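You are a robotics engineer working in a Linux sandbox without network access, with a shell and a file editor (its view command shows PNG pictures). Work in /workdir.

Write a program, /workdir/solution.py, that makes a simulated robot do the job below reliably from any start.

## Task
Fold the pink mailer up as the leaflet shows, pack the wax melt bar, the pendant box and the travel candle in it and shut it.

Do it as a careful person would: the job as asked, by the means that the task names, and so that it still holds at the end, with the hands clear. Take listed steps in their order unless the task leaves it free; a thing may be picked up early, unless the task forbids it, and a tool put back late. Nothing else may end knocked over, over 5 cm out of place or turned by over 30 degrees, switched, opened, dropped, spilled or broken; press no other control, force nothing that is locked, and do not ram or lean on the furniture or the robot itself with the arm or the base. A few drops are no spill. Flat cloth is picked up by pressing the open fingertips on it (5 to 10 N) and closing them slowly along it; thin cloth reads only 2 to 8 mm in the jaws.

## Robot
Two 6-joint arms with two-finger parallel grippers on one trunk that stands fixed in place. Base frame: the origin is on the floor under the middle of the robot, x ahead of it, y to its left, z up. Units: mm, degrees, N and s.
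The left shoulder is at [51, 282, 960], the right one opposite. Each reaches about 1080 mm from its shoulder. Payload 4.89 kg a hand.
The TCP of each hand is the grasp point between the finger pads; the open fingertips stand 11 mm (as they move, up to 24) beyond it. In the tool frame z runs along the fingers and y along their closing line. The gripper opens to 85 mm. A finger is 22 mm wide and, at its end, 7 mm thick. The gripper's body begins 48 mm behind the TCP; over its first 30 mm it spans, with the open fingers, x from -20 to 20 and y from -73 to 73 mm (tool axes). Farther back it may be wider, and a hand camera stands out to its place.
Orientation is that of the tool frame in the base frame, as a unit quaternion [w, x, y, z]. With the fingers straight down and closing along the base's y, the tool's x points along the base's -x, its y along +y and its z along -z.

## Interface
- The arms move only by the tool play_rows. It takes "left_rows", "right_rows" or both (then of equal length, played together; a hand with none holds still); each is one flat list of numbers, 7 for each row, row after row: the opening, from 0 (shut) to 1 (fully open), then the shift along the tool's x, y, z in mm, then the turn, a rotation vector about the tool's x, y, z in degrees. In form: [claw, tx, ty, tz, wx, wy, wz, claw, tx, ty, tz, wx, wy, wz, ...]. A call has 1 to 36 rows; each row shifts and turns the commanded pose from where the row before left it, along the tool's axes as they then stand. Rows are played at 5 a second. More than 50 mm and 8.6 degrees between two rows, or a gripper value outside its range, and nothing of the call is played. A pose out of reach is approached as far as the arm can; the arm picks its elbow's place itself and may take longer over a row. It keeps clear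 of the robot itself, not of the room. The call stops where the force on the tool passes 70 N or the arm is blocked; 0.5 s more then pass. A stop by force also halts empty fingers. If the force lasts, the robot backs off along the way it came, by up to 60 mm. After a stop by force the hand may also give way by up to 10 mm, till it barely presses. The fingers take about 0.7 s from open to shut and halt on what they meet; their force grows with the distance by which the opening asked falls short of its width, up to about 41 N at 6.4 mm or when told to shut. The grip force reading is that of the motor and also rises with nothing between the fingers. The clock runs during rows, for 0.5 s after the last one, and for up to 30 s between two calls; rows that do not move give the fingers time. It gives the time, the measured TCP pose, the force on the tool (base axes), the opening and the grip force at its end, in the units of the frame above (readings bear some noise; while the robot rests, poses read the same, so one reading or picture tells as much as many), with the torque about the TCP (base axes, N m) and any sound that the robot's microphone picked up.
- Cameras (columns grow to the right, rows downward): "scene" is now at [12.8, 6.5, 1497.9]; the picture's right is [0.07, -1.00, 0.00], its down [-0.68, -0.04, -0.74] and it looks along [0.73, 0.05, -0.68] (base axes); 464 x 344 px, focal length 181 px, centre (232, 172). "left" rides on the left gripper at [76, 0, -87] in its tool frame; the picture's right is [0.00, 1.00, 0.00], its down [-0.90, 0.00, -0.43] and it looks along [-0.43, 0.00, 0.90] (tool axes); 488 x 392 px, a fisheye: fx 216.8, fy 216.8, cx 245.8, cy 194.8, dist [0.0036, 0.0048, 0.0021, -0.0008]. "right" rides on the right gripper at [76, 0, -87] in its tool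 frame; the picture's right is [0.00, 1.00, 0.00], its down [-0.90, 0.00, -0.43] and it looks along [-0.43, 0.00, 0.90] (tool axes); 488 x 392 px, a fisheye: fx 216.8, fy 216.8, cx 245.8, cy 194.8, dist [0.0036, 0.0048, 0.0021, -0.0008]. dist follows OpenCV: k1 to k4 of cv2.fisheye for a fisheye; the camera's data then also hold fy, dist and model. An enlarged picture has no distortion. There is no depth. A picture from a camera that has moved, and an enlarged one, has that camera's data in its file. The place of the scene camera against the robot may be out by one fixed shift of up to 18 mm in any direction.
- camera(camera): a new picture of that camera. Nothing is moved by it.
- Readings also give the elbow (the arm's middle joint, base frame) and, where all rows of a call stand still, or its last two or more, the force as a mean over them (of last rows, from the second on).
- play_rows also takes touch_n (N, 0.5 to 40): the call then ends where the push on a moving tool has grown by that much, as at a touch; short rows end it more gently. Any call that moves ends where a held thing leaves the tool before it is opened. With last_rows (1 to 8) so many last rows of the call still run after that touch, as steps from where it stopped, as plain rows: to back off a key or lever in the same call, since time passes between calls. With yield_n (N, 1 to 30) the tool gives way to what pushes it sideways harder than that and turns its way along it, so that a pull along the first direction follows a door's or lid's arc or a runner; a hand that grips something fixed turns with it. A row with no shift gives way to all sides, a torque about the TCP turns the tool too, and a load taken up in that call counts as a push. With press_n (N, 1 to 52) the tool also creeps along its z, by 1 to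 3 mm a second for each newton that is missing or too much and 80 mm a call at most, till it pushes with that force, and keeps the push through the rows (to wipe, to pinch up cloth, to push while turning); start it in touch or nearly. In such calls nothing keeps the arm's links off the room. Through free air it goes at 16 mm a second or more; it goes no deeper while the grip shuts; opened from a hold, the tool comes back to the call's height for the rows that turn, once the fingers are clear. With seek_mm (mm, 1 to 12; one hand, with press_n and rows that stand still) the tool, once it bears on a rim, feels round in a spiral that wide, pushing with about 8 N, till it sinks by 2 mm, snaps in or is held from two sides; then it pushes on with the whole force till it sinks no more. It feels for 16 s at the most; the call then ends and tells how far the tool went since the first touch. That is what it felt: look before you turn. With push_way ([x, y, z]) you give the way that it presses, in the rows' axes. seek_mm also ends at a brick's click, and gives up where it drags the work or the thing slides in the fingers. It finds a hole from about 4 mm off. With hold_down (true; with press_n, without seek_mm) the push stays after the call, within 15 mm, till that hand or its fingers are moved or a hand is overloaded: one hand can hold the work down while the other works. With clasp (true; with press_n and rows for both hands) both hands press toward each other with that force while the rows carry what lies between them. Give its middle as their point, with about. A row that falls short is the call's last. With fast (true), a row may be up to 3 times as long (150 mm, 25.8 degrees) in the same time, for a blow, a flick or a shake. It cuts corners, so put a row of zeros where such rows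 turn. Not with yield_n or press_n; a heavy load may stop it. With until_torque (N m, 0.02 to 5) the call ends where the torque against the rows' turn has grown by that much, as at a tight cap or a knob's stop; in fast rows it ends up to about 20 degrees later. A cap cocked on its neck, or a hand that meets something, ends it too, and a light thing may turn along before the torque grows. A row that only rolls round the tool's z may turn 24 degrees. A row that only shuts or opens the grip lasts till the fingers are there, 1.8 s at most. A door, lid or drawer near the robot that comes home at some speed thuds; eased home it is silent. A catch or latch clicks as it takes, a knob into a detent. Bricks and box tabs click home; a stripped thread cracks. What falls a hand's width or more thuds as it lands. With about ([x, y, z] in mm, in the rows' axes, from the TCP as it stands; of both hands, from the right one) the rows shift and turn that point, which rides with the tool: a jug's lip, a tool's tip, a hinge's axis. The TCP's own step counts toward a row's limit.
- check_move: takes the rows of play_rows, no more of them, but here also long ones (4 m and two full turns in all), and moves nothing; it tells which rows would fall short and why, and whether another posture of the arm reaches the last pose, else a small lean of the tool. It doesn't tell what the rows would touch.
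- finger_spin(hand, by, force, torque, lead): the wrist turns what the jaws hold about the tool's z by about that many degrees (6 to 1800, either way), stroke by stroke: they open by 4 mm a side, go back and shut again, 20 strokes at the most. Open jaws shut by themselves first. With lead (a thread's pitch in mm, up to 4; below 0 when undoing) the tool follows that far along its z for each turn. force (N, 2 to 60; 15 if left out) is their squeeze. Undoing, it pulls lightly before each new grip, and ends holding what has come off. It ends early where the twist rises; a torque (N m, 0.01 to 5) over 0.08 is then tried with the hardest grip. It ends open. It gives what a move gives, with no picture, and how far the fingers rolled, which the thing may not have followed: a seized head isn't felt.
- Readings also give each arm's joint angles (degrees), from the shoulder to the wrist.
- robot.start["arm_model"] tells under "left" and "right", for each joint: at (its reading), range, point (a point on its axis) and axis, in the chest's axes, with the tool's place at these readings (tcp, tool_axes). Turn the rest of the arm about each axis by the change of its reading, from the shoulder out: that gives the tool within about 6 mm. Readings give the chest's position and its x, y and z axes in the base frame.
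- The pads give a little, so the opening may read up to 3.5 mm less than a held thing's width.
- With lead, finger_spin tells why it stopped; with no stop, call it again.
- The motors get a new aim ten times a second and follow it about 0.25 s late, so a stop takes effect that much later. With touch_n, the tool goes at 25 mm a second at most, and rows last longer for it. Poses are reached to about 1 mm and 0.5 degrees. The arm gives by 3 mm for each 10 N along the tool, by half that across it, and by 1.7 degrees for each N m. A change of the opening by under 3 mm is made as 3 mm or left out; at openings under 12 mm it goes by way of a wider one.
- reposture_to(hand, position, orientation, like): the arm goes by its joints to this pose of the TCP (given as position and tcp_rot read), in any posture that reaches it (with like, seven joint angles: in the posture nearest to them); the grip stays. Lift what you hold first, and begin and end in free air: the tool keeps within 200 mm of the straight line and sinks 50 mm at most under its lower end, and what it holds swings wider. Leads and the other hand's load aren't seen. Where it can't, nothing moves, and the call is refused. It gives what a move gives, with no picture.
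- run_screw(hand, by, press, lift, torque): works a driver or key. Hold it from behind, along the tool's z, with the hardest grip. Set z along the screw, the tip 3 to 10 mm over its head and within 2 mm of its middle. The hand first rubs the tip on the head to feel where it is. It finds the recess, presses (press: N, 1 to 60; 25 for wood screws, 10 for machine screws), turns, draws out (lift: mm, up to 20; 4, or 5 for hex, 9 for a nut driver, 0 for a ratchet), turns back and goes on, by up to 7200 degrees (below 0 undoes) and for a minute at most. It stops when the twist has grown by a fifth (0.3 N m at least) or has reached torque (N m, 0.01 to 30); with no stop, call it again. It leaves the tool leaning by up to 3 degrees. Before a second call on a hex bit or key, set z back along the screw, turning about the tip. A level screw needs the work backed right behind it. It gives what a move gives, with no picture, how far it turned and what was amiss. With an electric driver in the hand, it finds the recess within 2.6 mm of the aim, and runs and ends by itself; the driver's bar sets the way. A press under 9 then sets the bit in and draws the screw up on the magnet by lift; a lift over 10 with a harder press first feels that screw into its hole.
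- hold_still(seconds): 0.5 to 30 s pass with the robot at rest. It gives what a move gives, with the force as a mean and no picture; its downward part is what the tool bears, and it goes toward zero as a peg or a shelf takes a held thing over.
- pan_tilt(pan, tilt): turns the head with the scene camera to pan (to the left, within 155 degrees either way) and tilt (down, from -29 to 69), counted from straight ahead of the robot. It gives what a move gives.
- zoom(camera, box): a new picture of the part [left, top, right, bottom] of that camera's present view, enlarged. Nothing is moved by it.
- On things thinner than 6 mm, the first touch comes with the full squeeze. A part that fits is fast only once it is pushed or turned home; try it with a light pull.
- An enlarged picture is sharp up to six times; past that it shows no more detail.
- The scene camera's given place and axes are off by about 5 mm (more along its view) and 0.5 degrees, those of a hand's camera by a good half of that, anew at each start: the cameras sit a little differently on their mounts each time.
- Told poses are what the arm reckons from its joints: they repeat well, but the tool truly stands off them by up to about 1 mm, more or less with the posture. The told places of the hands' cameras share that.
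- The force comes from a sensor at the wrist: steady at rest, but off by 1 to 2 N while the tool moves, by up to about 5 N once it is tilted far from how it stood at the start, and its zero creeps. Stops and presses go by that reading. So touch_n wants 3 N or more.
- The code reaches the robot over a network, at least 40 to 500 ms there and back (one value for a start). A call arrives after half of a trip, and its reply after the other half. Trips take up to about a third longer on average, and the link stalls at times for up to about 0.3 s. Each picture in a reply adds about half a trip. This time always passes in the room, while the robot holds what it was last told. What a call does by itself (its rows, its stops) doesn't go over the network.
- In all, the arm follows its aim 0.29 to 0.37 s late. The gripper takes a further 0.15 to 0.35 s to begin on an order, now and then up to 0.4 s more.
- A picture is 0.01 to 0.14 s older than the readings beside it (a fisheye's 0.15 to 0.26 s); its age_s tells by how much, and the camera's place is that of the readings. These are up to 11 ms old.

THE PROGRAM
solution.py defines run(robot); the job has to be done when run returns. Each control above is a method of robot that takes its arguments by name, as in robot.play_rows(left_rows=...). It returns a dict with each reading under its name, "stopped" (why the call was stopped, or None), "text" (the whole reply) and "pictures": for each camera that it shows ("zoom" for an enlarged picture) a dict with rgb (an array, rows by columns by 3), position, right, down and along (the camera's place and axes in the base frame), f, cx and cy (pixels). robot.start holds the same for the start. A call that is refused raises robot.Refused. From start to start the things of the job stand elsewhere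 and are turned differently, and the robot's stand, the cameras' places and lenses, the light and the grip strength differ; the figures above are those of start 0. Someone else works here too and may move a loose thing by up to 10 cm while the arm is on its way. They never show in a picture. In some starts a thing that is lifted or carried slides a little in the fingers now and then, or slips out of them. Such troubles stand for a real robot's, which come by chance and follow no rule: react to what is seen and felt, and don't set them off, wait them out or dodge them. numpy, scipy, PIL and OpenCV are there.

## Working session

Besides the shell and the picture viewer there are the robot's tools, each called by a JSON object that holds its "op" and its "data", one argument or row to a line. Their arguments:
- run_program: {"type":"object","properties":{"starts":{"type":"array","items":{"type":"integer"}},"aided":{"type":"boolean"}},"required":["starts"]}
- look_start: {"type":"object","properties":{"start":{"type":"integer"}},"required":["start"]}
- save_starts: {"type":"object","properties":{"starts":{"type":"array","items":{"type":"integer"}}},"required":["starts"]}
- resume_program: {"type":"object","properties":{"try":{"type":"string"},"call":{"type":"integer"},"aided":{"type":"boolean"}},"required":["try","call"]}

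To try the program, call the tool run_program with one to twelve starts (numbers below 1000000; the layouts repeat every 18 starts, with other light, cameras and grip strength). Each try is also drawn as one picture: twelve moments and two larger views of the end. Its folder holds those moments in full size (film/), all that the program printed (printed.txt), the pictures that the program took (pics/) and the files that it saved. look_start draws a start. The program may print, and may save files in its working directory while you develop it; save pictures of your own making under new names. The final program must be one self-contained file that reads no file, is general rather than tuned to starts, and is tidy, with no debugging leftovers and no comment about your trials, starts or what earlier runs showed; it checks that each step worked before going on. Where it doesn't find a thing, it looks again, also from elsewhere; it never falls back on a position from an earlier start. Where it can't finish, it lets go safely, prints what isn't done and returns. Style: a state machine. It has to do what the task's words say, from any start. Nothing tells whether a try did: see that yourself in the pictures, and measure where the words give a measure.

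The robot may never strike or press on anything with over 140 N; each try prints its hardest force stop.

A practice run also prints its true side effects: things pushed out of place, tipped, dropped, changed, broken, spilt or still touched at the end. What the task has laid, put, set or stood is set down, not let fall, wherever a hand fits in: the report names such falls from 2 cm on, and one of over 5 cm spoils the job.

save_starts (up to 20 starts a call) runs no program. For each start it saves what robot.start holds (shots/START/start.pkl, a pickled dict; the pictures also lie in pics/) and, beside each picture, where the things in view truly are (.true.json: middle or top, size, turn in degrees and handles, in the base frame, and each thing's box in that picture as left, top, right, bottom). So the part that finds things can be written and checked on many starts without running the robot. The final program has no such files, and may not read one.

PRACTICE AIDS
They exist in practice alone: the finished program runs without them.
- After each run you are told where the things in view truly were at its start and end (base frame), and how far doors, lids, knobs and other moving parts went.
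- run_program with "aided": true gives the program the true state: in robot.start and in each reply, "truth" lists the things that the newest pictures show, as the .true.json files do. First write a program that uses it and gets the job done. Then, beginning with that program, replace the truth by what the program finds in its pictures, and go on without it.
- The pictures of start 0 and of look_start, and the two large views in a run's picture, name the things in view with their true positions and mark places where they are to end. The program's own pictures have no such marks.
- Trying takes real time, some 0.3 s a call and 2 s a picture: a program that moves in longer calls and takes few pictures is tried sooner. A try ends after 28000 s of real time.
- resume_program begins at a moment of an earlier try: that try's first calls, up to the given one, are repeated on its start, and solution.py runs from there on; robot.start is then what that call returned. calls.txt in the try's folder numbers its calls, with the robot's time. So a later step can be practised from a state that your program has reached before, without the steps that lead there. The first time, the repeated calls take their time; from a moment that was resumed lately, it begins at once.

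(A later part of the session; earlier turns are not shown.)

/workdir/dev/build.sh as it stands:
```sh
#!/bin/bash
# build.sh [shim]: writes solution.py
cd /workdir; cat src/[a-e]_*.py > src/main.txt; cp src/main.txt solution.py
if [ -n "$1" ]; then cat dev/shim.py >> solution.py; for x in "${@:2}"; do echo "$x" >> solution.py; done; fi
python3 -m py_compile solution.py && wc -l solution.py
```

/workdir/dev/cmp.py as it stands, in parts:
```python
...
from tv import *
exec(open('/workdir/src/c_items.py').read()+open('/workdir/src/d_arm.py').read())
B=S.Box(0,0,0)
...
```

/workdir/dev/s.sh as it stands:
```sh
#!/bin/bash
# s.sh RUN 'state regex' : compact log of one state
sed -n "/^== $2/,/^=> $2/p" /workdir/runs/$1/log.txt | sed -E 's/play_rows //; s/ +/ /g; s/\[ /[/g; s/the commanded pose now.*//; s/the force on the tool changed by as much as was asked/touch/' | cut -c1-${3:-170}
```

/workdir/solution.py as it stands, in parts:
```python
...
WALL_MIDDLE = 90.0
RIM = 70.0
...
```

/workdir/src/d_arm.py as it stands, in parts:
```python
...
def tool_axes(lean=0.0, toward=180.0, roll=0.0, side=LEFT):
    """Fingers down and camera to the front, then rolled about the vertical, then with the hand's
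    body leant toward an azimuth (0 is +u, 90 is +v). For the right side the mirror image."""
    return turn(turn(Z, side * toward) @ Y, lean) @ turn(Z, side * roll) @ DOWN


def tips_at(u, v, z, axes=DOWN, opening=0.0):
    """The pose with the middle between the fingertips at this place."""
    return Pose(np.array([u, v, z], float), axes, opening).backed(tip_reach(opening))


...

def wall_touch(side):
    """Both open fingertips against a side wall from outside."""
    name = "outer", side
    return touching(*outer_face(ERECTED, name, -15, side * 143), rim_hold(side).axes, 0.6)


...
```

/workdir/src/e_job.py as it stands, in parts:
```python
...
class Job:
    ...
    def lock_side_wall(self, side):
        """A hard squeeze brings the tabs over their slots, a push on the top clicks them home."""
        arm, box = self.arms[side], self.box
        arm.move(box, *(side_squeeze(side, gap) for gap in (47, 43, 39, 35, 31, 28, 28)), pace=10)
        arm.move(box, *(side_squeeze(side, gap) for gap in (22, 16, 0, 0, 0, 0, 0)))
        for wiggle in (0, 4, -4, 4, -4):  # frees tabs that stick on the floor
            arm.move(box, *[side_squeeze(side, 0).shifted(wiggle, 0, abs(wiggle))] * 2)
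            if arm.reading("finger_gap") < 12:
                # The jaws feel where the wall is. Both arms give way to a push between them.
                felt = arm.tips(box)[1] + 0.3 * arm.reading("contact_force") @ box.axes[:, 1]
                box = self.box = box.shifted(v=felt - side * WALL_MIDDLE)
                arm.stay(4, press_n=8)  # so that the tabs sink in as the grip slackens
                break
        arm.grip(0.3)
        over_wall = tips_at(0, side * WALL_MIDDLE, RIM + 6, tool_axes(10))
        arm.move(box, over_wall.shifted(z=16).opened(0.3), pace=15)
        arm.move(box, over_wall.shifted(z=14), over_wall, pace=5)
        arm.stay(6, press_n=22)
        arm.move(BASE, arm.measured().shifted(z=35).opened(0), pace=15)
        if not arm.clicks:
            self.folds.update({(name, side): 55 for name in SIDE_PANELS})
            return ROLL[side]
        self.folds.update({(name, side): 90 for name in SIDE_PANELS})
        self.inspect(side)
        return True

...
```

```bash
cd /workdir; dev/s.sh 068_start3004 'take the wax' 230; dev/s.sh 068_start2121 'take the wax' 230
```

```text
== take the wax melt bar (after call 165)
 166 484s r 7r tips[130.7 -340.5 229.1] F[0.1 -0.3 0.5] gap 84.8 grip 0 | melt[85. -423. 12.]9t0 box[75. -338. 12.]2t0 candle[66. -254. 12.]12t0
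 167 484s camera | melt[85. -423. 12.]9t0 box[75. -338. 12.]2t0 candle[66. -254. 12.]12t0
 search [780.6 -250. 744. ] 13 score 0.92
 align [781.2 -251.7 744.2] 9.9 moved [0.6 -1.7 0.1] share 0.95
 168 484s check_move | melt[85. -423. 12.]9t0 box[75. -338. 12.]2t0 candle[66. -254. 12.]12t0 every row is in reach
 169 488s r 7r tips[81. -421.2 93.5] F[0.2 0.2 0.5] gap 66.8 grip 0 | melt[85. -423. 12.]9t0 box[75. -338. 12.]2t0 candle[66. -254. 12.]12t0
 170 488s camera | melt[85. -423. 12.]9t0 box[75. -338. 12.]2t0 candle[66. -254. 12.]12t0
 search [776.3 -252.6 744. ] 10 score 0.89
 align [779.6 -252.7 743.7] 9.8 moved [3.3 -0.2 -0.3] share 0.69
 171 488s check_move | melt[85. -423. 12.]9t0 box[75. -338. 12.]2t0 candle[66. -254. 12.]12t0 every row is in reach
 172 490s r 3r tips[79.1 -422.4 39. ] F[0.2 0. 0.3] gap 66.8 grip 0 | melt[98. -395. 12.]10t0 box[75. -338. 12.]2t0 candle[66. -254. 12.]12t0
 173 492s r 8r tips[79.2 -422.2 19.3] F[0.4 -0.6 1.8] gap 66.8 grip 0 touch_n=6 | melt[98. -396. 12.]10t0 box[75. -339. 12.]2t0 candle[66. -255. 12.]12t0 stopped in row 8 (right hand): touch; 
 174 494s r 6r tips[79. -421.8 19.2] F[-0.4 0.1 5.7] gap 67.7 grip 1 press_n=6 | melt[98. -396. 12.]10t0 box[75. -339. 12.]2t0 candle[66. -255. 12.]12t0
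 175 496s r 4r tips[79.1 -422.3 92.9] F[-0.3 -0.3 0.3] gap 66.8 grip 0 | melt[97. -396. 12.]10t0 box[75. -339. 12.]2t0 candle[66. -255. 12.]12t0
 176 496s camera | melt[97. -396. 12.]10t0 box[75. -339. 12.]2t0 candle[66. -255. 12.]12t0
 search [790.1 -225.6 744. ] 10 score 0.88
 align [791.6 -225.9 743.9] 11.1 moved [1.5 -0.3 -0.1] share 0.68
=> take the wax melt bar: False 496s real 2231 melt[97. -396. 12.]10t0 box[75. -339. 12.]2t0 candle[66. -255. 12.]12t0 box [694. 170.] 0 z742 t0 err [0.2 -1.3 0. ] 0.9
== take the wax melt bar (after call 176)
 177 499s r 7r tips[130.3 -339.1 228.5] F[0. -0.2 0. ] gap 84.8 grip 0 | melt[97. -396. 12.]10t0 box[75. -339. 12.]2t0 candle[66. -255. 12.]12t0
 178 499s camera | melt[97. -396. 12.]10t0 box[75. -339. 12.]2t0 candle[66. -255. 12.]12t0
 search [792.7 -222.3 744. ] 13 score 0.92
 align [793.5 -224.1 744.2] 10.9 moved [0.8 -1.8 0.2] share 0.98
 179 499s check_move | melt[97. -396. 12.]10t0 box[75. -339. 12.]2t0 candle[66. -255. 12.]12t0 every row is in reach
 180 502s r 6r tips[92.7 -394.2 94. ] F[0.1 0. 0.7] gap 66.8 grip 0 | melt[97. -396. 12.]10t0 box[75. -339. 12.]2t0 candle[66. -255. 12.]12t0
 181 502s camera | melt[97. -396. 12.]10t0 box[75. -339. 12.]2t0 candle[66. -255. 12.]12t0
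 search [791. -224.6 744. ] 11 score 0.89
 align [792.1 -225.1 743.7] 10.7 moved [1.1 -0.4 -0.3] share 0.74
 182 502s check_move | melt[97. -396. 12.]10t0 box[75. -339. 12.]2t0 candle[66. -255. 12.]12t0 every row is in reach
 183 504s r 3r tips[91.7 -394.4 39.1] F[0.4 0. 0.7] gap 66.8 grip 0 | melt[97. -396. 12.]10t0 box[75. -339. 12.]2t0 candle[66. -255. 12.]12t0
 184 506s r 8r tips[91.4 -395. 19.6] F[0.3 -0.4 1.9] gap 67.2 grip 0 touch_n=6 | melt[97. -396. 12.]10t0 box[75. -339. 12.]2t0 candle[66. -255. 12.]12t0 stopped in row 8 (right hand): touch; 
 185 508s r 6r tips[91.8 -394.9 19.2] F[0.2 -0.7 5.5] gap 67.2 grip 1 press_n=6 | melt[97. -396. 12.]10t0 box[75. -339. 12.]3t0 candle[66. -255. 12.]12t0
 186 510s r 4r tips[91.5 -395.2 92.7] F[-0.2 0.5 0.3] gap 66.8 grip 0 | melt[97. -396. 12.]10t0 box[75. -339. 12.]2t0 candle[66. -255. 12.]12t0
 187 510s camera | melt[97. -396. 12.]10t0 box[75. -339. 12.]2t0 candle[66. -255. 12.]12t0
 search [789.6 -225.5 744. ] 11 score 0.90
 align [792.3 -225. 743.9] 10.8 moved [2.7 0.5 -0.1] share 0.71
 188 512s r 4r tips[93.2 -404.9 31.2] F[-0.5 0.3 1. ] gap 66.8 grip 0 | melt[97. -396. 12.]10t0 box[75. -339. 12.]2t0 candle[66. -255. 12.]12t0
 189 516s r 12r tips[93.4 -404.7 14.3] F[-0.4 -0.2 0.8] gap 66.8 grip 0 touch_n=3 | melt[96. -396. 12.]10t0 box[74. -339. 12.]2t0 candle[65. -255. 12.]12t0
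 190 518s r 8r tips[97. -426.8 15. ] F[0.2 0.4 0.7] gap 66.8 grip 0 | melt[100. -415. 12.]11t0 box[74. -339. 12.]2t0 candle[65. -255. 12.]12t0
 191 520s r 5r tips[96.6 -426.6 104.8] F[-0.2 0.1 0. ] gap 66.8 grip 0 | melt[100. -415. 12.]10t0 box[74. -339. 12.]2t0 candle[65. -255. 12.]12t0
=> take the wax melt bar: False 520s real 2329 melt[100. -415. 12.]10t0 box[74. -339. 12.]2t0 candle[65. -255. 12.]12t0 box [695. 170.] 0 z742 t0 err [-0.8 -1.3 0. ] 0.9
== take the wax melt bar (after call 191)
 192 522s r 6r tips[129.8 -339.1 229.4] F[-0.2 -0.6 0.4] gap 84.8 grip 0 | melt[100. -415. 12.]10t0 box[74. -339. 12.]2t0 candle[65. -255. 12.]12t0
 193 522s camera | melt[100. -415. 12.]10t0 box[74. -339. 12.]2t0 candle[65. -255. 12.]12t0
 search [798. -242.3 744. ] 13 score 0.92
 align [797.5 -243.1 744.2] 11.0 moved [-0.5 -0.8 0.2] share 0.97
 194 522s check_move | melt[100. -415. 12.]10t0 box[74. -339. 12.]2t0 candle[65. -255. 12.]12t0 every row is in reach
 195 525s r 6r tips[97. -413.5 93.7] F[0. 0.2 0.6] gap 66.8 grip 0 | melt[100. -415. 12.]10t0 box[74. -339. 12.]2t0 candle[65. -255. 12.]12t0
 196 525s camera | melt[100. -415. 12.]10t0 box[74. -339. 12.]2t0 candle[65. -255. 12.]12t0
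 search [795. -243.5 744. ] 11 score 0.88
 align [795.7 -244. 743.9] 10.8 moved [0.7 -0.5 -0.1] share 0.66
 197 525s check_move | melt[100. -415. 12.]10t0 box[74. -339. 12.]2t0 candle[65. -255. 12.]12t0 every row is in reach
 198 528s r 3r tips[95.4 -414.7 39.2] F[0.2 0.4 0.7] gap 66.8 grip 0 | melt[100. -415. 12.]10t0 box[74. -339. 12.]2t0 candle[65. -255. 12.]12t0
 199 530s r 8r tips[96. -414.5 8.4] F[-0.2 -0.2 0.5] gap 66.8 grip 0 touch_n=6 | melt[100. -415. 12.]10t0 box[74. -339. 12.]2t0 candle[65. -255. 12.]12t0
 200 532s r 11r tips[95.4 -414.9 3.6] F[-0.1 0.4 0.6] gap 66.8 grip 0 touch_n=3.5 | melt[100. -415. 12.]10t0 box[74. -339. 12.]2t0 candle[65. -255. 12.]12t0 stopped in row 8 (right hand): touch; 
 201 534s r 1r tips[95. -413.9 9.4] F[-0.3 0.4 0. ] gap 66.8 grip 0 | melt[100. -415. 12.]10t0 box[74. -339. 12.]2t0 candle[65. -255. 12.]12t0
 202 535s r 1r tips[95.4 -414.1 4.7] F[-0.4 0.1 2.4] gap 43.2 grip 19 | melt[100. -414. 12.]10t0 box[74. -339. 12.]2t0 candle[65. -255. 12.]12t0
 203 537s r 2r tips[95.4 -414.1 4.7] F[-0.3 0. 2.1] gap 43.2 grip 19 | melt[100. -414. 12.]10t0 box[74. -339. 12.]2t0 candle[65. -255. 12.]12t0
 204 538s r 4r tips[95.9 -414.1 38.6] F[0.1 0. -0.7] gap 43.2 grip 20 | melt[100. -414. 46.]10t0 box[74. -339. 12.]2t0 candle[65. -255. 12.]12t0
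=> take the wax melt bar: True 538s real 2403 melt[100. -414. 46.]10t0 box[74. -339. 12.]2t0 candle[65. -255. 12.]12t0 box [695. 170.] 0 z742 t0 err [-0.8 -1.3 0. ] 0.9
== take the wax melt bar (after call 157)
 158 497s r 7r tips[129.3 -340.3 230. ] F[-1.1 0.8 0.4] gap 85.1 grip 0 | melt[278. -409. 12.]-87t0 box[193. -409. 12.]86t0 candle[108. -408. 12.]-84t0
 159 497s camera | melt[278. -409. 12.]-87t0 box[193. -409. 12.]86t0 candle[108. -408. 12.]-84t0
 search [965.2 -237.9 745. ] -90 score 0.82
 align [972.8 -238.7 745.1] -86.6 moved [7.6 -0.8 0.1] share 0.80
 162 497s check_move | melt[278. -409. 12.]-87t0 box[193. -409. 12.]86t0 candle[108. -408. 12.]-84t0 every row is in reach
 163 503s r 13r tips[274.3 -406.2 95.5] F[-0.1 0.3 -0.2] gap 67.2 grip 0 | melt[278. -409. 12.]-87t0 box[193. -409. 12.]86t0 candle[108. -408. 12.]-84t0
 164 503s camera | melt[278. -409. 12.]-87t0 box[193. -409. 12.]86t0 candle[108. -408. 12.]-84t0
 search [972.8 -238.7 745. ] -87 score 0.91
 align [973.9 -239.9 744.6] -87.3 moved [1.1 -1.2 -0.4] share 0.76
 167 503s check_move | melt[278. -409. 12.]-87t0 box[193. -409. 12.]86t0 candle[108. -408. 12.]-84t0 every row is in reach
 168 507s r 3r tips[279.6 -407.4 41.1] F[0. 0.5 0. ] gap 67.2 grip 0 | melt[293. -382. 12.]-87t0 box[193. -409. 12.]86t0 candle[108. -408. 12.]-84t0
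 169 509s r 8r tips[282.4 -406.9 15.4] F[0.5 1.1 5.8] gap 68.1 grip 2 touch_n=6 | melt[293. -382. 12.]-88t0 box[193. -409. 12.]86t0 candle[108. -408. 12.]-84t0
 SHORT [1.3 0.1 4. ]
 170 511s r 11r tips[282.5 -406.9 15.4] F[-0.8 0.3 2.9] gap 67.6 grip 1 touch_n=3.5 | melt[293. -382. 12.]-88t0 box[193. -409. 12.]86t0 candle[108. -408. 12.]-84t0 stopped in row 4 (right hand): touch; 
 171 513s r 6r tips[282. -406.9 15.4] F[0.6 0.7 5.1] gap 68.1 grip 2 press_n=6 | melt[293. -382. 12.]-88t0 box[193. -409. 12.]86t0 candle[108. -408. 12.]-84t0
 172 516s r 5r tips[276.1 -407.3 94.3] F[-0.2 0.8 0. ] gap 67.2 grip 0 | melt[293. -382. 12.]-88t0 box[193. -409. 12.]86t0 candle[108. -408. 12.]-84t0
 173 516s camera | melt[293. -382. 12.]-88t0 box[193. -409. 12.]86t0 candle[108. -408. 12.]-84t0
 search [987.6 -211.7 745. ] -87 score 0.90
 align [988.4 -212.2 744.7] -87.6 moved [0.8 -0.4 -0.3] share 0.84
=> take the wax melt bar: False 516s real 2380 melt[293. -382. 12.]-88t0 box[193. -409. 12.]86t0 candle[108. -408. 12.]-84t0 box [695. 169.] 0 z742 t0 err [-0.4 -0.7 1. ] -0.3
== take the wax melt bar (after call 173)
 174 520s r 13r tips[129.9 -340.4 230.4] F[-0.7 1. 0.4] gap 85.1 grip 0 | melt[293. -382. 12.]-88t0 box[193. -409. 12.]86t0 candle[108. -408. 12.]-84t0
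 175 520s camera | melt[293. -382. 12.]-88t0 box[193. -409. 12.]86t0 candle[108. -408. 12.]-84t0
 search [980.3 -210.5 745. ] -90 score 0.77
 align [990.8 -210.1 745.1] -88.4 moved [10.4 0.4 0.1] share 0.80
 181 520s check_move | melt[293. -382. 12.]-88t0 box[193. -409. 12.]86t0 candle[108. -408. 12.]-84t0 every row is in reach
 182 528s r 14r tips[287.4 -377.7 98.5] F[0. 0.5 -0.3] gap 67.2 grip 0 | melt[293. -382. 12.]-88t0 box[193. -409. 12.]86t0 candle[108. -408. 12.]-84t0
 183 528s camera | melt[293. -382. 12.]-88t0 box[193. -409. 12.]86t0 candle[108. -408. 12.]-84t0
 search [988.4 -215.1 745. ] 92 score 0.90
 align [988.2 -212.8 744.9] 92.6 moved [-0.2 2.3 -0.1] share 0.80
 188 528s check_move | melt[293. -382. 12.]-88t0 box[193. -409. 12.]86t0 candle[108. -408. 12.]-84t0 every row is in reach
 189 533s r 3r tips[292.5 -379.8 43.2] F[-0.1 1.3 0.8] gap 67.2 grip 0 | melt[293. -382. 12.]-88t0 box[193. -409. 12.]86t0 candle[108. -408. 12.]-84t0
 190 536s r 8r tips[295.2 -380. 12.9] F[-0.1 0.6 0.3] gap 67.2 grip 0 touch_n=6 | melt[293. -382. 12.]-88t0 box[193. -409. 12.]86t0 candle[108. -408. 12.]-84t0
 191 538s r 11r tips[294.9 -379.7 6. ] F[-0.2 0.4 2. ] gap 67.6 grip 1 touch_n=3.5 | melt[293. -382. 12.]-88t0 box[193. -409. 12.]86t0 candle[108. -408. 12.]-84t0 stopped in row 9 (right hand): touch; 
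 192 539s r 1r tips[295.8 -380. 10.5] F[0.3 0.6 0.1] gap 67.2 grip 0 | melt[293. -382. 12.]-88t0 box[193. -409. 12.]86t0 candle[108. -408. 12.]-84t0
 193 542s r 1r tips[295.7 -380.2 6. ] F[0.8 1. 1.1] gap 43.9 grip 18 | melt[292. -382. 12.]-87t0 box[192. -409. 12.]86t0 candle[107. -408. 12.]-84t0
 194 543s r 2r tips[295.7 -380.2 6. ] F[-0.8 0.4 2.1] gap 43.9 grip 18 | melt[292. -382. 12.]-87t0 box[192. -409. 12.]86t0 candle[107. -408. 12.]-84t0
 195 545s r 4r tips[292.4 -379.8 39.2] F[0.9 0.5 -0.7] gap 43.9 grip 18 | melt[289. -382. 45.]-87t0 box[192. -409. 12.]86t0 candle[107. -408. 12.]-84t0
=> take the wax melt bar: True 545s real 2497 melt[289. -382. 45.]-87t0 box[192. -409. 12.]86t0 candle[107. -408. 12.]-84t0 box [696. 169.] 0 z742 t0 err [-1.4 -0.7 1. ] -0.3
```

```bash
cd /workdir; for r in runs/068_*; do echo $r; grep -E 'press_n=22|press_n=8' $r/log.txt | sed -E 's/L[FB]E=[0-9?]+ //g; s/R[FB]E=[0-9?]+ //g; s/ +/ /g; s/lid=[-0-9?]+//; s/[LR]O=[0-9?]+ //g' | cut -c1-170;  grep -E '=> lock' $r/log.txt | sed -E 's/.*box //'; done; ls runs/055_start2007
```

```text
runs/068_start2064
 117 355s play_rows r 4r tips[ -4. -89.5 23.2] F[-2.7 -2.1 7.4] gap 9.2 grip 25 press_n=8 | F=89 B=89 RT=71 RI=110 
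 121 362s play_rows r 6r tips[ 1. -88.1 71.8] F[-9.2 -2.4 20.4] gap 0.0 grip 15 press_n=22 | F=89 B=89? RT=90 RI=90  heard: click, click
 140 416s play_rows l 4r tips[-3.4 89.7 22.6] F[-2.5 -0.2 6.6] gap 9.2 grip 25 press_n=8 | F=90 B=89? LT=71 RT=90 LI=109 RI=90 
 144 424s play_rows l 6r tips[ 0.8 89.6 71.9] F[-7.5 -0.1 21.5] gap 0.0 grip 15 press_n=22 | F=90 B=89? LT=89 RT=90 LI=91 RI=90  heard: click, click
[623. 243.] -1 z742 t1 err [ 0.2 -0.1 -0.1] -0.0
[623. 243.] -1 z742 t1 err [ 1.2 -0.1 -0.1] -0.4
runs/068_start2121
 116 382s play_rows r 4r tips[ -3.9 -90.7 23.7] F[-3.2 1.8 7.3] gap 9.2 grip 38 press_n=8 | F=90 B=89 RT=70 RI=110 
 120 391s play_rows r 6r tips[ 1.3 -88.3 70.3] F[-7. 0.8 19.2] gap 0.0 grip 28 press_n=22 | F=90 B=89? RT=89 RI=92  heard: click, click
 139 449s play_rows l 4r tips[-3.9 90.2 23. ] F[-2.3 -0.6 9.2] gap 9.2 grip 38 press_n=8 | F=90 B=89? LT=70 RT=88 LI=110 RI=92 
 143 458s play_rows l 6r tips[ 1. 89. 71.6] F[-7.7 -1.1 20.9] gap 0.0 grip 28 press_n=22 | F=90 B=89? LT=89 RT=88 LI=91 RI=92  heard: click, click
[622. 182.] 0 z742 t1 err [0.9 0.3 1. ] 0.1
[624. 182.] 0 z743 t1 err [ 0.4 -0.2  1. ] 0.0
runs/068_start3001
 122 383s play_rows r 4r tips[ -4.1 -89.1 23.4] F[-2.1 -2.3 6.9] gap 9.7 grip 23 press_n=8 | F=89 B=90 RT=71 RI=109 
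 126 391s play_rows r 6r tips[ 0.8 -88.9 72. ] F[-8.1 0.4 20. ] gap 0.0 grip 30 press_n=22 | F=90 B=90? RT=87 RI=94  heard: click, click
 145 449s play_rows l 4r tips[-3.9 90.3 23.6] F[-1.4 -1.5 6.1] gap 9.1 grip 40 press_n=8 | F=90 B=90? LT=69 RT=86 LI=111 RI=93 
 149 457s play_rows l 6r tips[ 0.9 89.9 72.1] F[-7.6 -0.5 20.1] gap 0.0 grip 30 press_n=22 | F=90 B=90? LT=87 RT=86 LI=93 RI=93  heard: click, click
[622. 247.] 0 z742 t1 err [ 0.1 -0.3  0. ] -0.4
[622. 246.] -1 z742 t1 err [0.6 0.3 0. ] 0.0
runs/068_start3004
 124 376s play_rows r 4r tips[ -3.6 -90.2 23.5] F[-1.4 -0.2 8.4] gap 9.2 grip 29 press_n=8 | F=89 B=90 RT=72 RI=108 
 128 383s play_rows r 6r tips[ 0.8 -88.5 71.8] F[-7.3 -1.6 20.2] gap 0.0 grip 24 press_n=22 | F=89 B=89? RT=87 RI=94  heard: click, click
 147 439s play_rows l 4r tips[-4.1 89.5 23.8] F[-0.3 0.9 8.1] gap 9.2 grip 16 press_n=8 | F=90 B=89? LT=71 RT=87 LI=109 RI=93 
 151 446s play_rows l 6r tips[ 0.6 89.9 72.2] F[-6.4 -1.9 20. ] gap 0.0 grip 24 press_n=22 | F=90 B=89? LT=86 RT=87 LI=94 RI=93  heard: click, click
[621. 248.] 1 z742 t1 err [ 0.4 -0.6  0. ] 0.5
[621. 248.] 1 z742 t0 err [0.1 0.3 0. ] 0.8
runs/068_start3009
 115 364s play_rows r 4r tips[ -3.7 -88.7 23.5] F[-2.3 -3.6 6.9] gap 9.2 grip 24 press_n=8 | F=89 B=91 RT=71 RI=109 
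 119 372s play_rows r 6r tips[ 0.4 -88.5 71.7] F[-8.6 -2.4 21.9] gap 0.0 grip 31 press_n=22 | F=89 B=91? RT=90 RI=90  heard: click, click
 138 428s play_rows l 4r tips[-4. 90.3 23.9] F[-1.5 -0.4 7.5] gap 9.2 grip 31 press_n=8 | F=89 B=91? LT=72 RT=89 LI=109 RI=90 
 142 436s play_rows l 6r tips[ 1.1 89.6 71.9] F[-6.9 -0.1 21.9] gap 0.0 grip 31 press_n=22 | F=90 B=91? LT=89 RT=89 LI=91 RI=90  heard: click, click
[620. 244.] 0 z743 t1 err [-0.9  0.1 -0.4] 0.1
[619. 244.] 0 z743 t0 err [-0.4 -0.4 -0.4] -0.0
runs/068_start3011
 124 352s play_rows r 4r tips[ -3.3 -89.2 23. ] F[ 0.2 -1. 6.9] gap 9.1 grip 23 press_n=8 | F=90 B=89 RT=72 RI=108 
 128 359s play_rows r 6r tips[ 1. -88.3 72.5] F[-8.3 -1.6 21.5] gap 0.0 grip 27 press_n=22 | F=89 B=89? RT=89 RI=91  heard: click, click
 147 411s play_rows l 4r tips[-3.9 90.1 23.6] F[ 0.3 -0.7 5.5] gap 9.1 grip 37 press_n=8 | F=90 B=89? LT=70 RT=88 LI=110 RI=91 
 151 418s play_rows l 6r tips[ 1.1 89. 72.4] F[-6.3 -1.2 21.6] gap 0.0 grip 27 press_n=22 | F=90 B=89? LT=86 RT=88 LI=94 RI=91  heard: click, click
[622. 248.] 1 z742 t0 err [ 0.1  0.  -0.6] 0.2
[622. 248.] 1 z742 t0 err [ 0.8  0.  -0.6] 0.1
runs/068_start3014
 116 349s play_rows r 4r tips[ -3.6 -89.7 23.5] F[-0.4 -1.5 6.4] gap 9.2 grip 26 press_n=8 | F=89 B=89 RT=71 RI=109 
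 120 356s play_rows r 6r tips[ 1.6 -88.6 71.4] F[-6.3 0. 20.4] gap 0.0 grip 25 press_n=22 | F=89 B=89? RT=88 RI=92  heard: click, click
 139 409s play_rows l 4r tips[-3.6 90.1 23.1] F[-0.2 -0.4 7.3] gap 9.2 grip 36 press_n=8 | F=90 B=89? LT=70 RT=87 LI=110 RI=92 
 143 416s play_rows l 6r tips[ 1.4 89.7 71.7] F[-7.1 -0.5 19.7] gap 0.0 grip 26 press_n=22 | F=90 B=89? LT=88 RT=87 LI=92 RI=92  heard: click, click
[623. 242.] -1 z742 t1 err [0.6 0.3 0.1] 0.1
[624. 242.] -1 z742 t0 err [ 0.  -0.1  0.1] -0.5
runs/068_start3016
 123 344s play_rows r 4r tips[ -3.5 -88.9 23.2] F[-1.2 -4.4 8. ] gap 9.2 grip 37 press_n=8 | F=88 B=91 RT=70 RI=110 
 127 352s play_rows r 6r tips[ 0.2 -88.7 71.6] F[-7.7 0.1 20.9] gap 0.0 grip 27 press_n=22 | F=89 B=91? RT=91 RI=90  heard: click, click
 146 404s play_rows l 4r tips[-3.6 89. 21.7] F[-1.6 1.6 7.1] gap 9.2 grip 37 press_n=8 | F=90 B=91? LT=70 RT=90 LI=110 RI=90 
 150 411s play_rows l 6r tips[ 0.4 90. 72.5] F[-6.8 -2.5 19.3] gap 0.0 grip 27 press_n=22 | F=90 B=91? LT=85 RT=90 LI=95 RI=90  heard: click, click
[623. 247.] -1 z744 t1 err [ 0.2 -1.4 -0.3] 0.2
[623. 246.] -1 z744 t1 err [-0.8  0.6 -0.3] -0.7
calls.txt
film.png
printed.txt
solution.py
```

```bash
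cd /workdir; grep -n "WALL_MIDDLE\|^RIM" src/*.py; cp -r src src_068; sed -i 's/over_wall = tips_at(0, side \* WALL_MIDDLE, RIM + 6, tool_axes(10))/over_wall = tips_at(0, side * (WALL_MIDDLE - 2.5), RIM + 6, tool_axes(10))/' src/e_job.py; grep -n "over_wall =" src/e_job.py; ls runs/068_start3016/s1*.pkl; dev/build.sh shim "OPT.update(first='lock the left side wall',last='set the box on the table',resume='/workdir/runs/068_start3016/s142.pkl')"
```

```text
src/a_geometry.py:96:WALL_MIDDLE = 90.0
src/a_geometry.py:97:RIM = 70.0
src/e_job.py:299:                box = self.box = box.shifted(v=felt - side * WALL_MIDDLE)
src/e_job.py:303:        over_wall = tips_at(0, side * WALL_MIDDLE, RIM + 6, tool_axes(10))
303:        over_wall = tips_at(0, side * (WALL_MIDDLE - 2.5), RIM + 6, tool_axes(10))
runs/068_start3016/s107.pkl
runs/068_start3016/s118.pkl
runs/068_start3016/s130.pkl
runs/068_start3016/s136.pkl
runs/068_start3016/s142.pkl
runs/068_start3016/s153.pkl
runs/068_start3016/s164.pkl
runs/068_start3016/s193.pkl
1533 solution.py
```

{"op": "resume_program", "data": {
  "try": "068_start3016",
  "call": 142,
  "aided": true
}}

```text
start 3016: the program ran to its end; ended at 443 s after 22 calls; force stops 0; side effects: order mailer left side is still touched; order mailer left roll is still touched; picture: runs/069_start3016/film.png
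truly, at the start (base frame, mm): pink mailer middle [768.0, 226.0, 741.0], turned -123.0 degrees; wax melt bar middle [986.0, -119.0, 752.0], turned -78.0 degrees; pink mailer inside top [771.0, 224.0, 743.0], turned -123.0 degrees; pendant box middle [902.0, -133.0, 752.0], turned -85.0 degrees; travel candle middle [819.0, -146.0, 752.0], turned -75.0 degrees; pink mailer front wall middle [694.0, 274.0, 741.0], turned to 0.0 degrees (shut 90.0, open 0.0); pink mailer left front ear middle [758.0, 369.0, 741.0], turned to -0.0 degrees (shut 90.0, open 0.0); pink mailer right front ear middle [633.0, 179.0, 741.0], turned to -0.0 degrees (shut 90.0, open 0.0); pink mailer left outer wall middle [838.0, 333.0, 741.0], turned to -0.0 degrees (shut 90.0, open 0.0); pink mailer left wall top middle [858.0, 364.0, 741.0], turned to 0.0 degrees (shut 90.0, open 0.0); pink mailer right outer wall middle [698.0, 120.0, 741.0], turned to -0.0 degrees (shut 90.0, open 0.0); pink mailer left inner wall middle [878.0, 395.0, 741.0], turned to 0.0 degrees (shut 90.0, open 0.0); pink mailer right wall top middle [678.0, 89.0, 741.0], turned to 0.0 degrees (shut 90.0, open 0.0); pink mailer back wall middle [842.0, 178.0, 741.0], turned to -0.0 degrees (shut 90.0, open 0.0); pink mailer left back ear middle [903.0, 274.0, 741.0], turned to 0.0 degrees (shut 90.0, open 0.0); pink mailer right inner wall middle [658.0, 58.0, 741.0], turned to 0.0 degrees (shut 90.0, open 0.0)
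truly, at the end (base frame, mm): pink mailer middle [695.0, 167.0, 742.0], turned -90.0 degrees; wax melt bar middle [986.0, -119.0, 752.0], turned -78.0 degrees; pink mailer inside top [699.0, 167.0, 744.0], turned -90.0 degrees; pendant box middle [902.0, -133.0, 752.0], turned -85.0 degrees; travel candle middle [819.0, -146.0, 752.0], turned -75.0 degrees; pink mailer left wall top middle [695.0, 258.0, 810.0], turned to 90.3 degrees (shut 90.0, open 0.0); pink mailer left inner wall middle [695.0, 254.0, 776.0], turned to 89.1 degrees (shut 90.0, open 0.0); pink mailer left lid wing middle [759.0, 276.0, 860.0], turned to 0.0 degrees (shut 90.0, open 0.0); pink mailer front wall middle [641.0, 168.0, 776.0], turned to 89.9 degrees (shut 90.0, open 0.0); pink mailer lid middle [759.0, 169.0, 862.0], turned to -12.3 degrees (shut 90.0, open 0.0); pink mailer back wall middle [749.0, 168.0, 776.0], turned to 90.5 degrees (shut 90.0, open 0.0); pink mailer right lid wing middle [760.0, 62.0, 862.0], turned to 0.0 degrees (shut 90.0, open 0.0); pink mailer tuck flap middle [776.0, 169.0, 943.0], turned to 0.1 degrees (shut 90.0, open 0.0); pink mailer right wall top middle [696.0, 78.0, 811.0], turned to 89.7 degrees (shut 90.0, open 0.0); pink mailer right inner wall middle [696.0, 81.0, 778.0], turned to 89.7 degrees (shut 90.0, open 0.0); pink mailer right outer wall middle [696.0, 74.0, 777.0], turned to 89.6 degrees (shut 90.0, open 0.0)
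truly, parts that move: pink mailer front wall turns from 90 (shut) to 0 (open) degrees: 0 at the start, -3 to 89.9 on the way, 89.9 at the end; pink mailer left front ear turns from 90 (shut) to 0 (open) degrees: -0 at the start, -0 to 154.9 on the way, 89.5 at the end; pink mailer right front ear turns from 90 (shut) to 0 (open) degrees: -0 at the start, -0 to 155.3 on the way, 89.5 at the end; pink mailer left outer wall turns from 90 (shut) to 0 (open) degrees: -0 at the start, -2.2 to 90.4 on the way, 89.6 at the end; pink mailer left wall top turns from 90 (shut) to 0 (open) degrees: 0 at the start, 0 to 99.1 on the way, 90.3 at the end; pink mailer right outer wall turns from 90 (shut) to 0 (open) degrees: -0 at the start, -0 to 90.4 on the way, 89.6 at the end; pink mailer left inner wall turns from 90 (shut) to 0 (open) degrees: 0 at the start, 0 to 110.8 on the way, 89.1 at the end; pink mailer right wall top turns from 90 (shut) to 0 (open) degrees: 0 at the start, 0 to 99.2 on the way, 89.7 at the end
The mailer is folded, packed and shut.
```

```bash
cd /workdir; python3 - <<'E'
p='src/e_job.py'; s=open(p).read()
s=s.replace("over_wall = tips_at(0, side * (WALL_MIDDLE - 2.5), RIM + 6, tool_axes(10))","over_wall = wall_press(side)")
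open(p,'w').write(s)
p='src/d_arm.py'; s=open(p).read()
s=s.replace('''def wall_touch(side):''','''def wall_press(side):
    """The shut fingers over a side wall's top, toward its inner edge, where a push turns it best."""
    return tips_at(0, side * (WALL_MIDDLE - 2), RIM + 6, tool_axes(10))


def wall_touch(side):''')
open(p,'w').write(s)
E
dev/build.sh; python3 dev/dry.py 3 2>&1 | tail -5; python3 -m pyflakes solution.py 2>&1 | head; awk 'length>110' solution.py | head
```

```text
1458 solution.py
     right jump 17.2 call 84 [549. -60. 838.] [  2.  43. 128. 208.  32.  33.]
  lean 0.0 0
  lean 0.0 0
  lean 0.0 0
layout 3 time 769.8000000000003 calls 237 pics 40 wrist y [-399.  786.]
python3.13: No module named pyflakes
```

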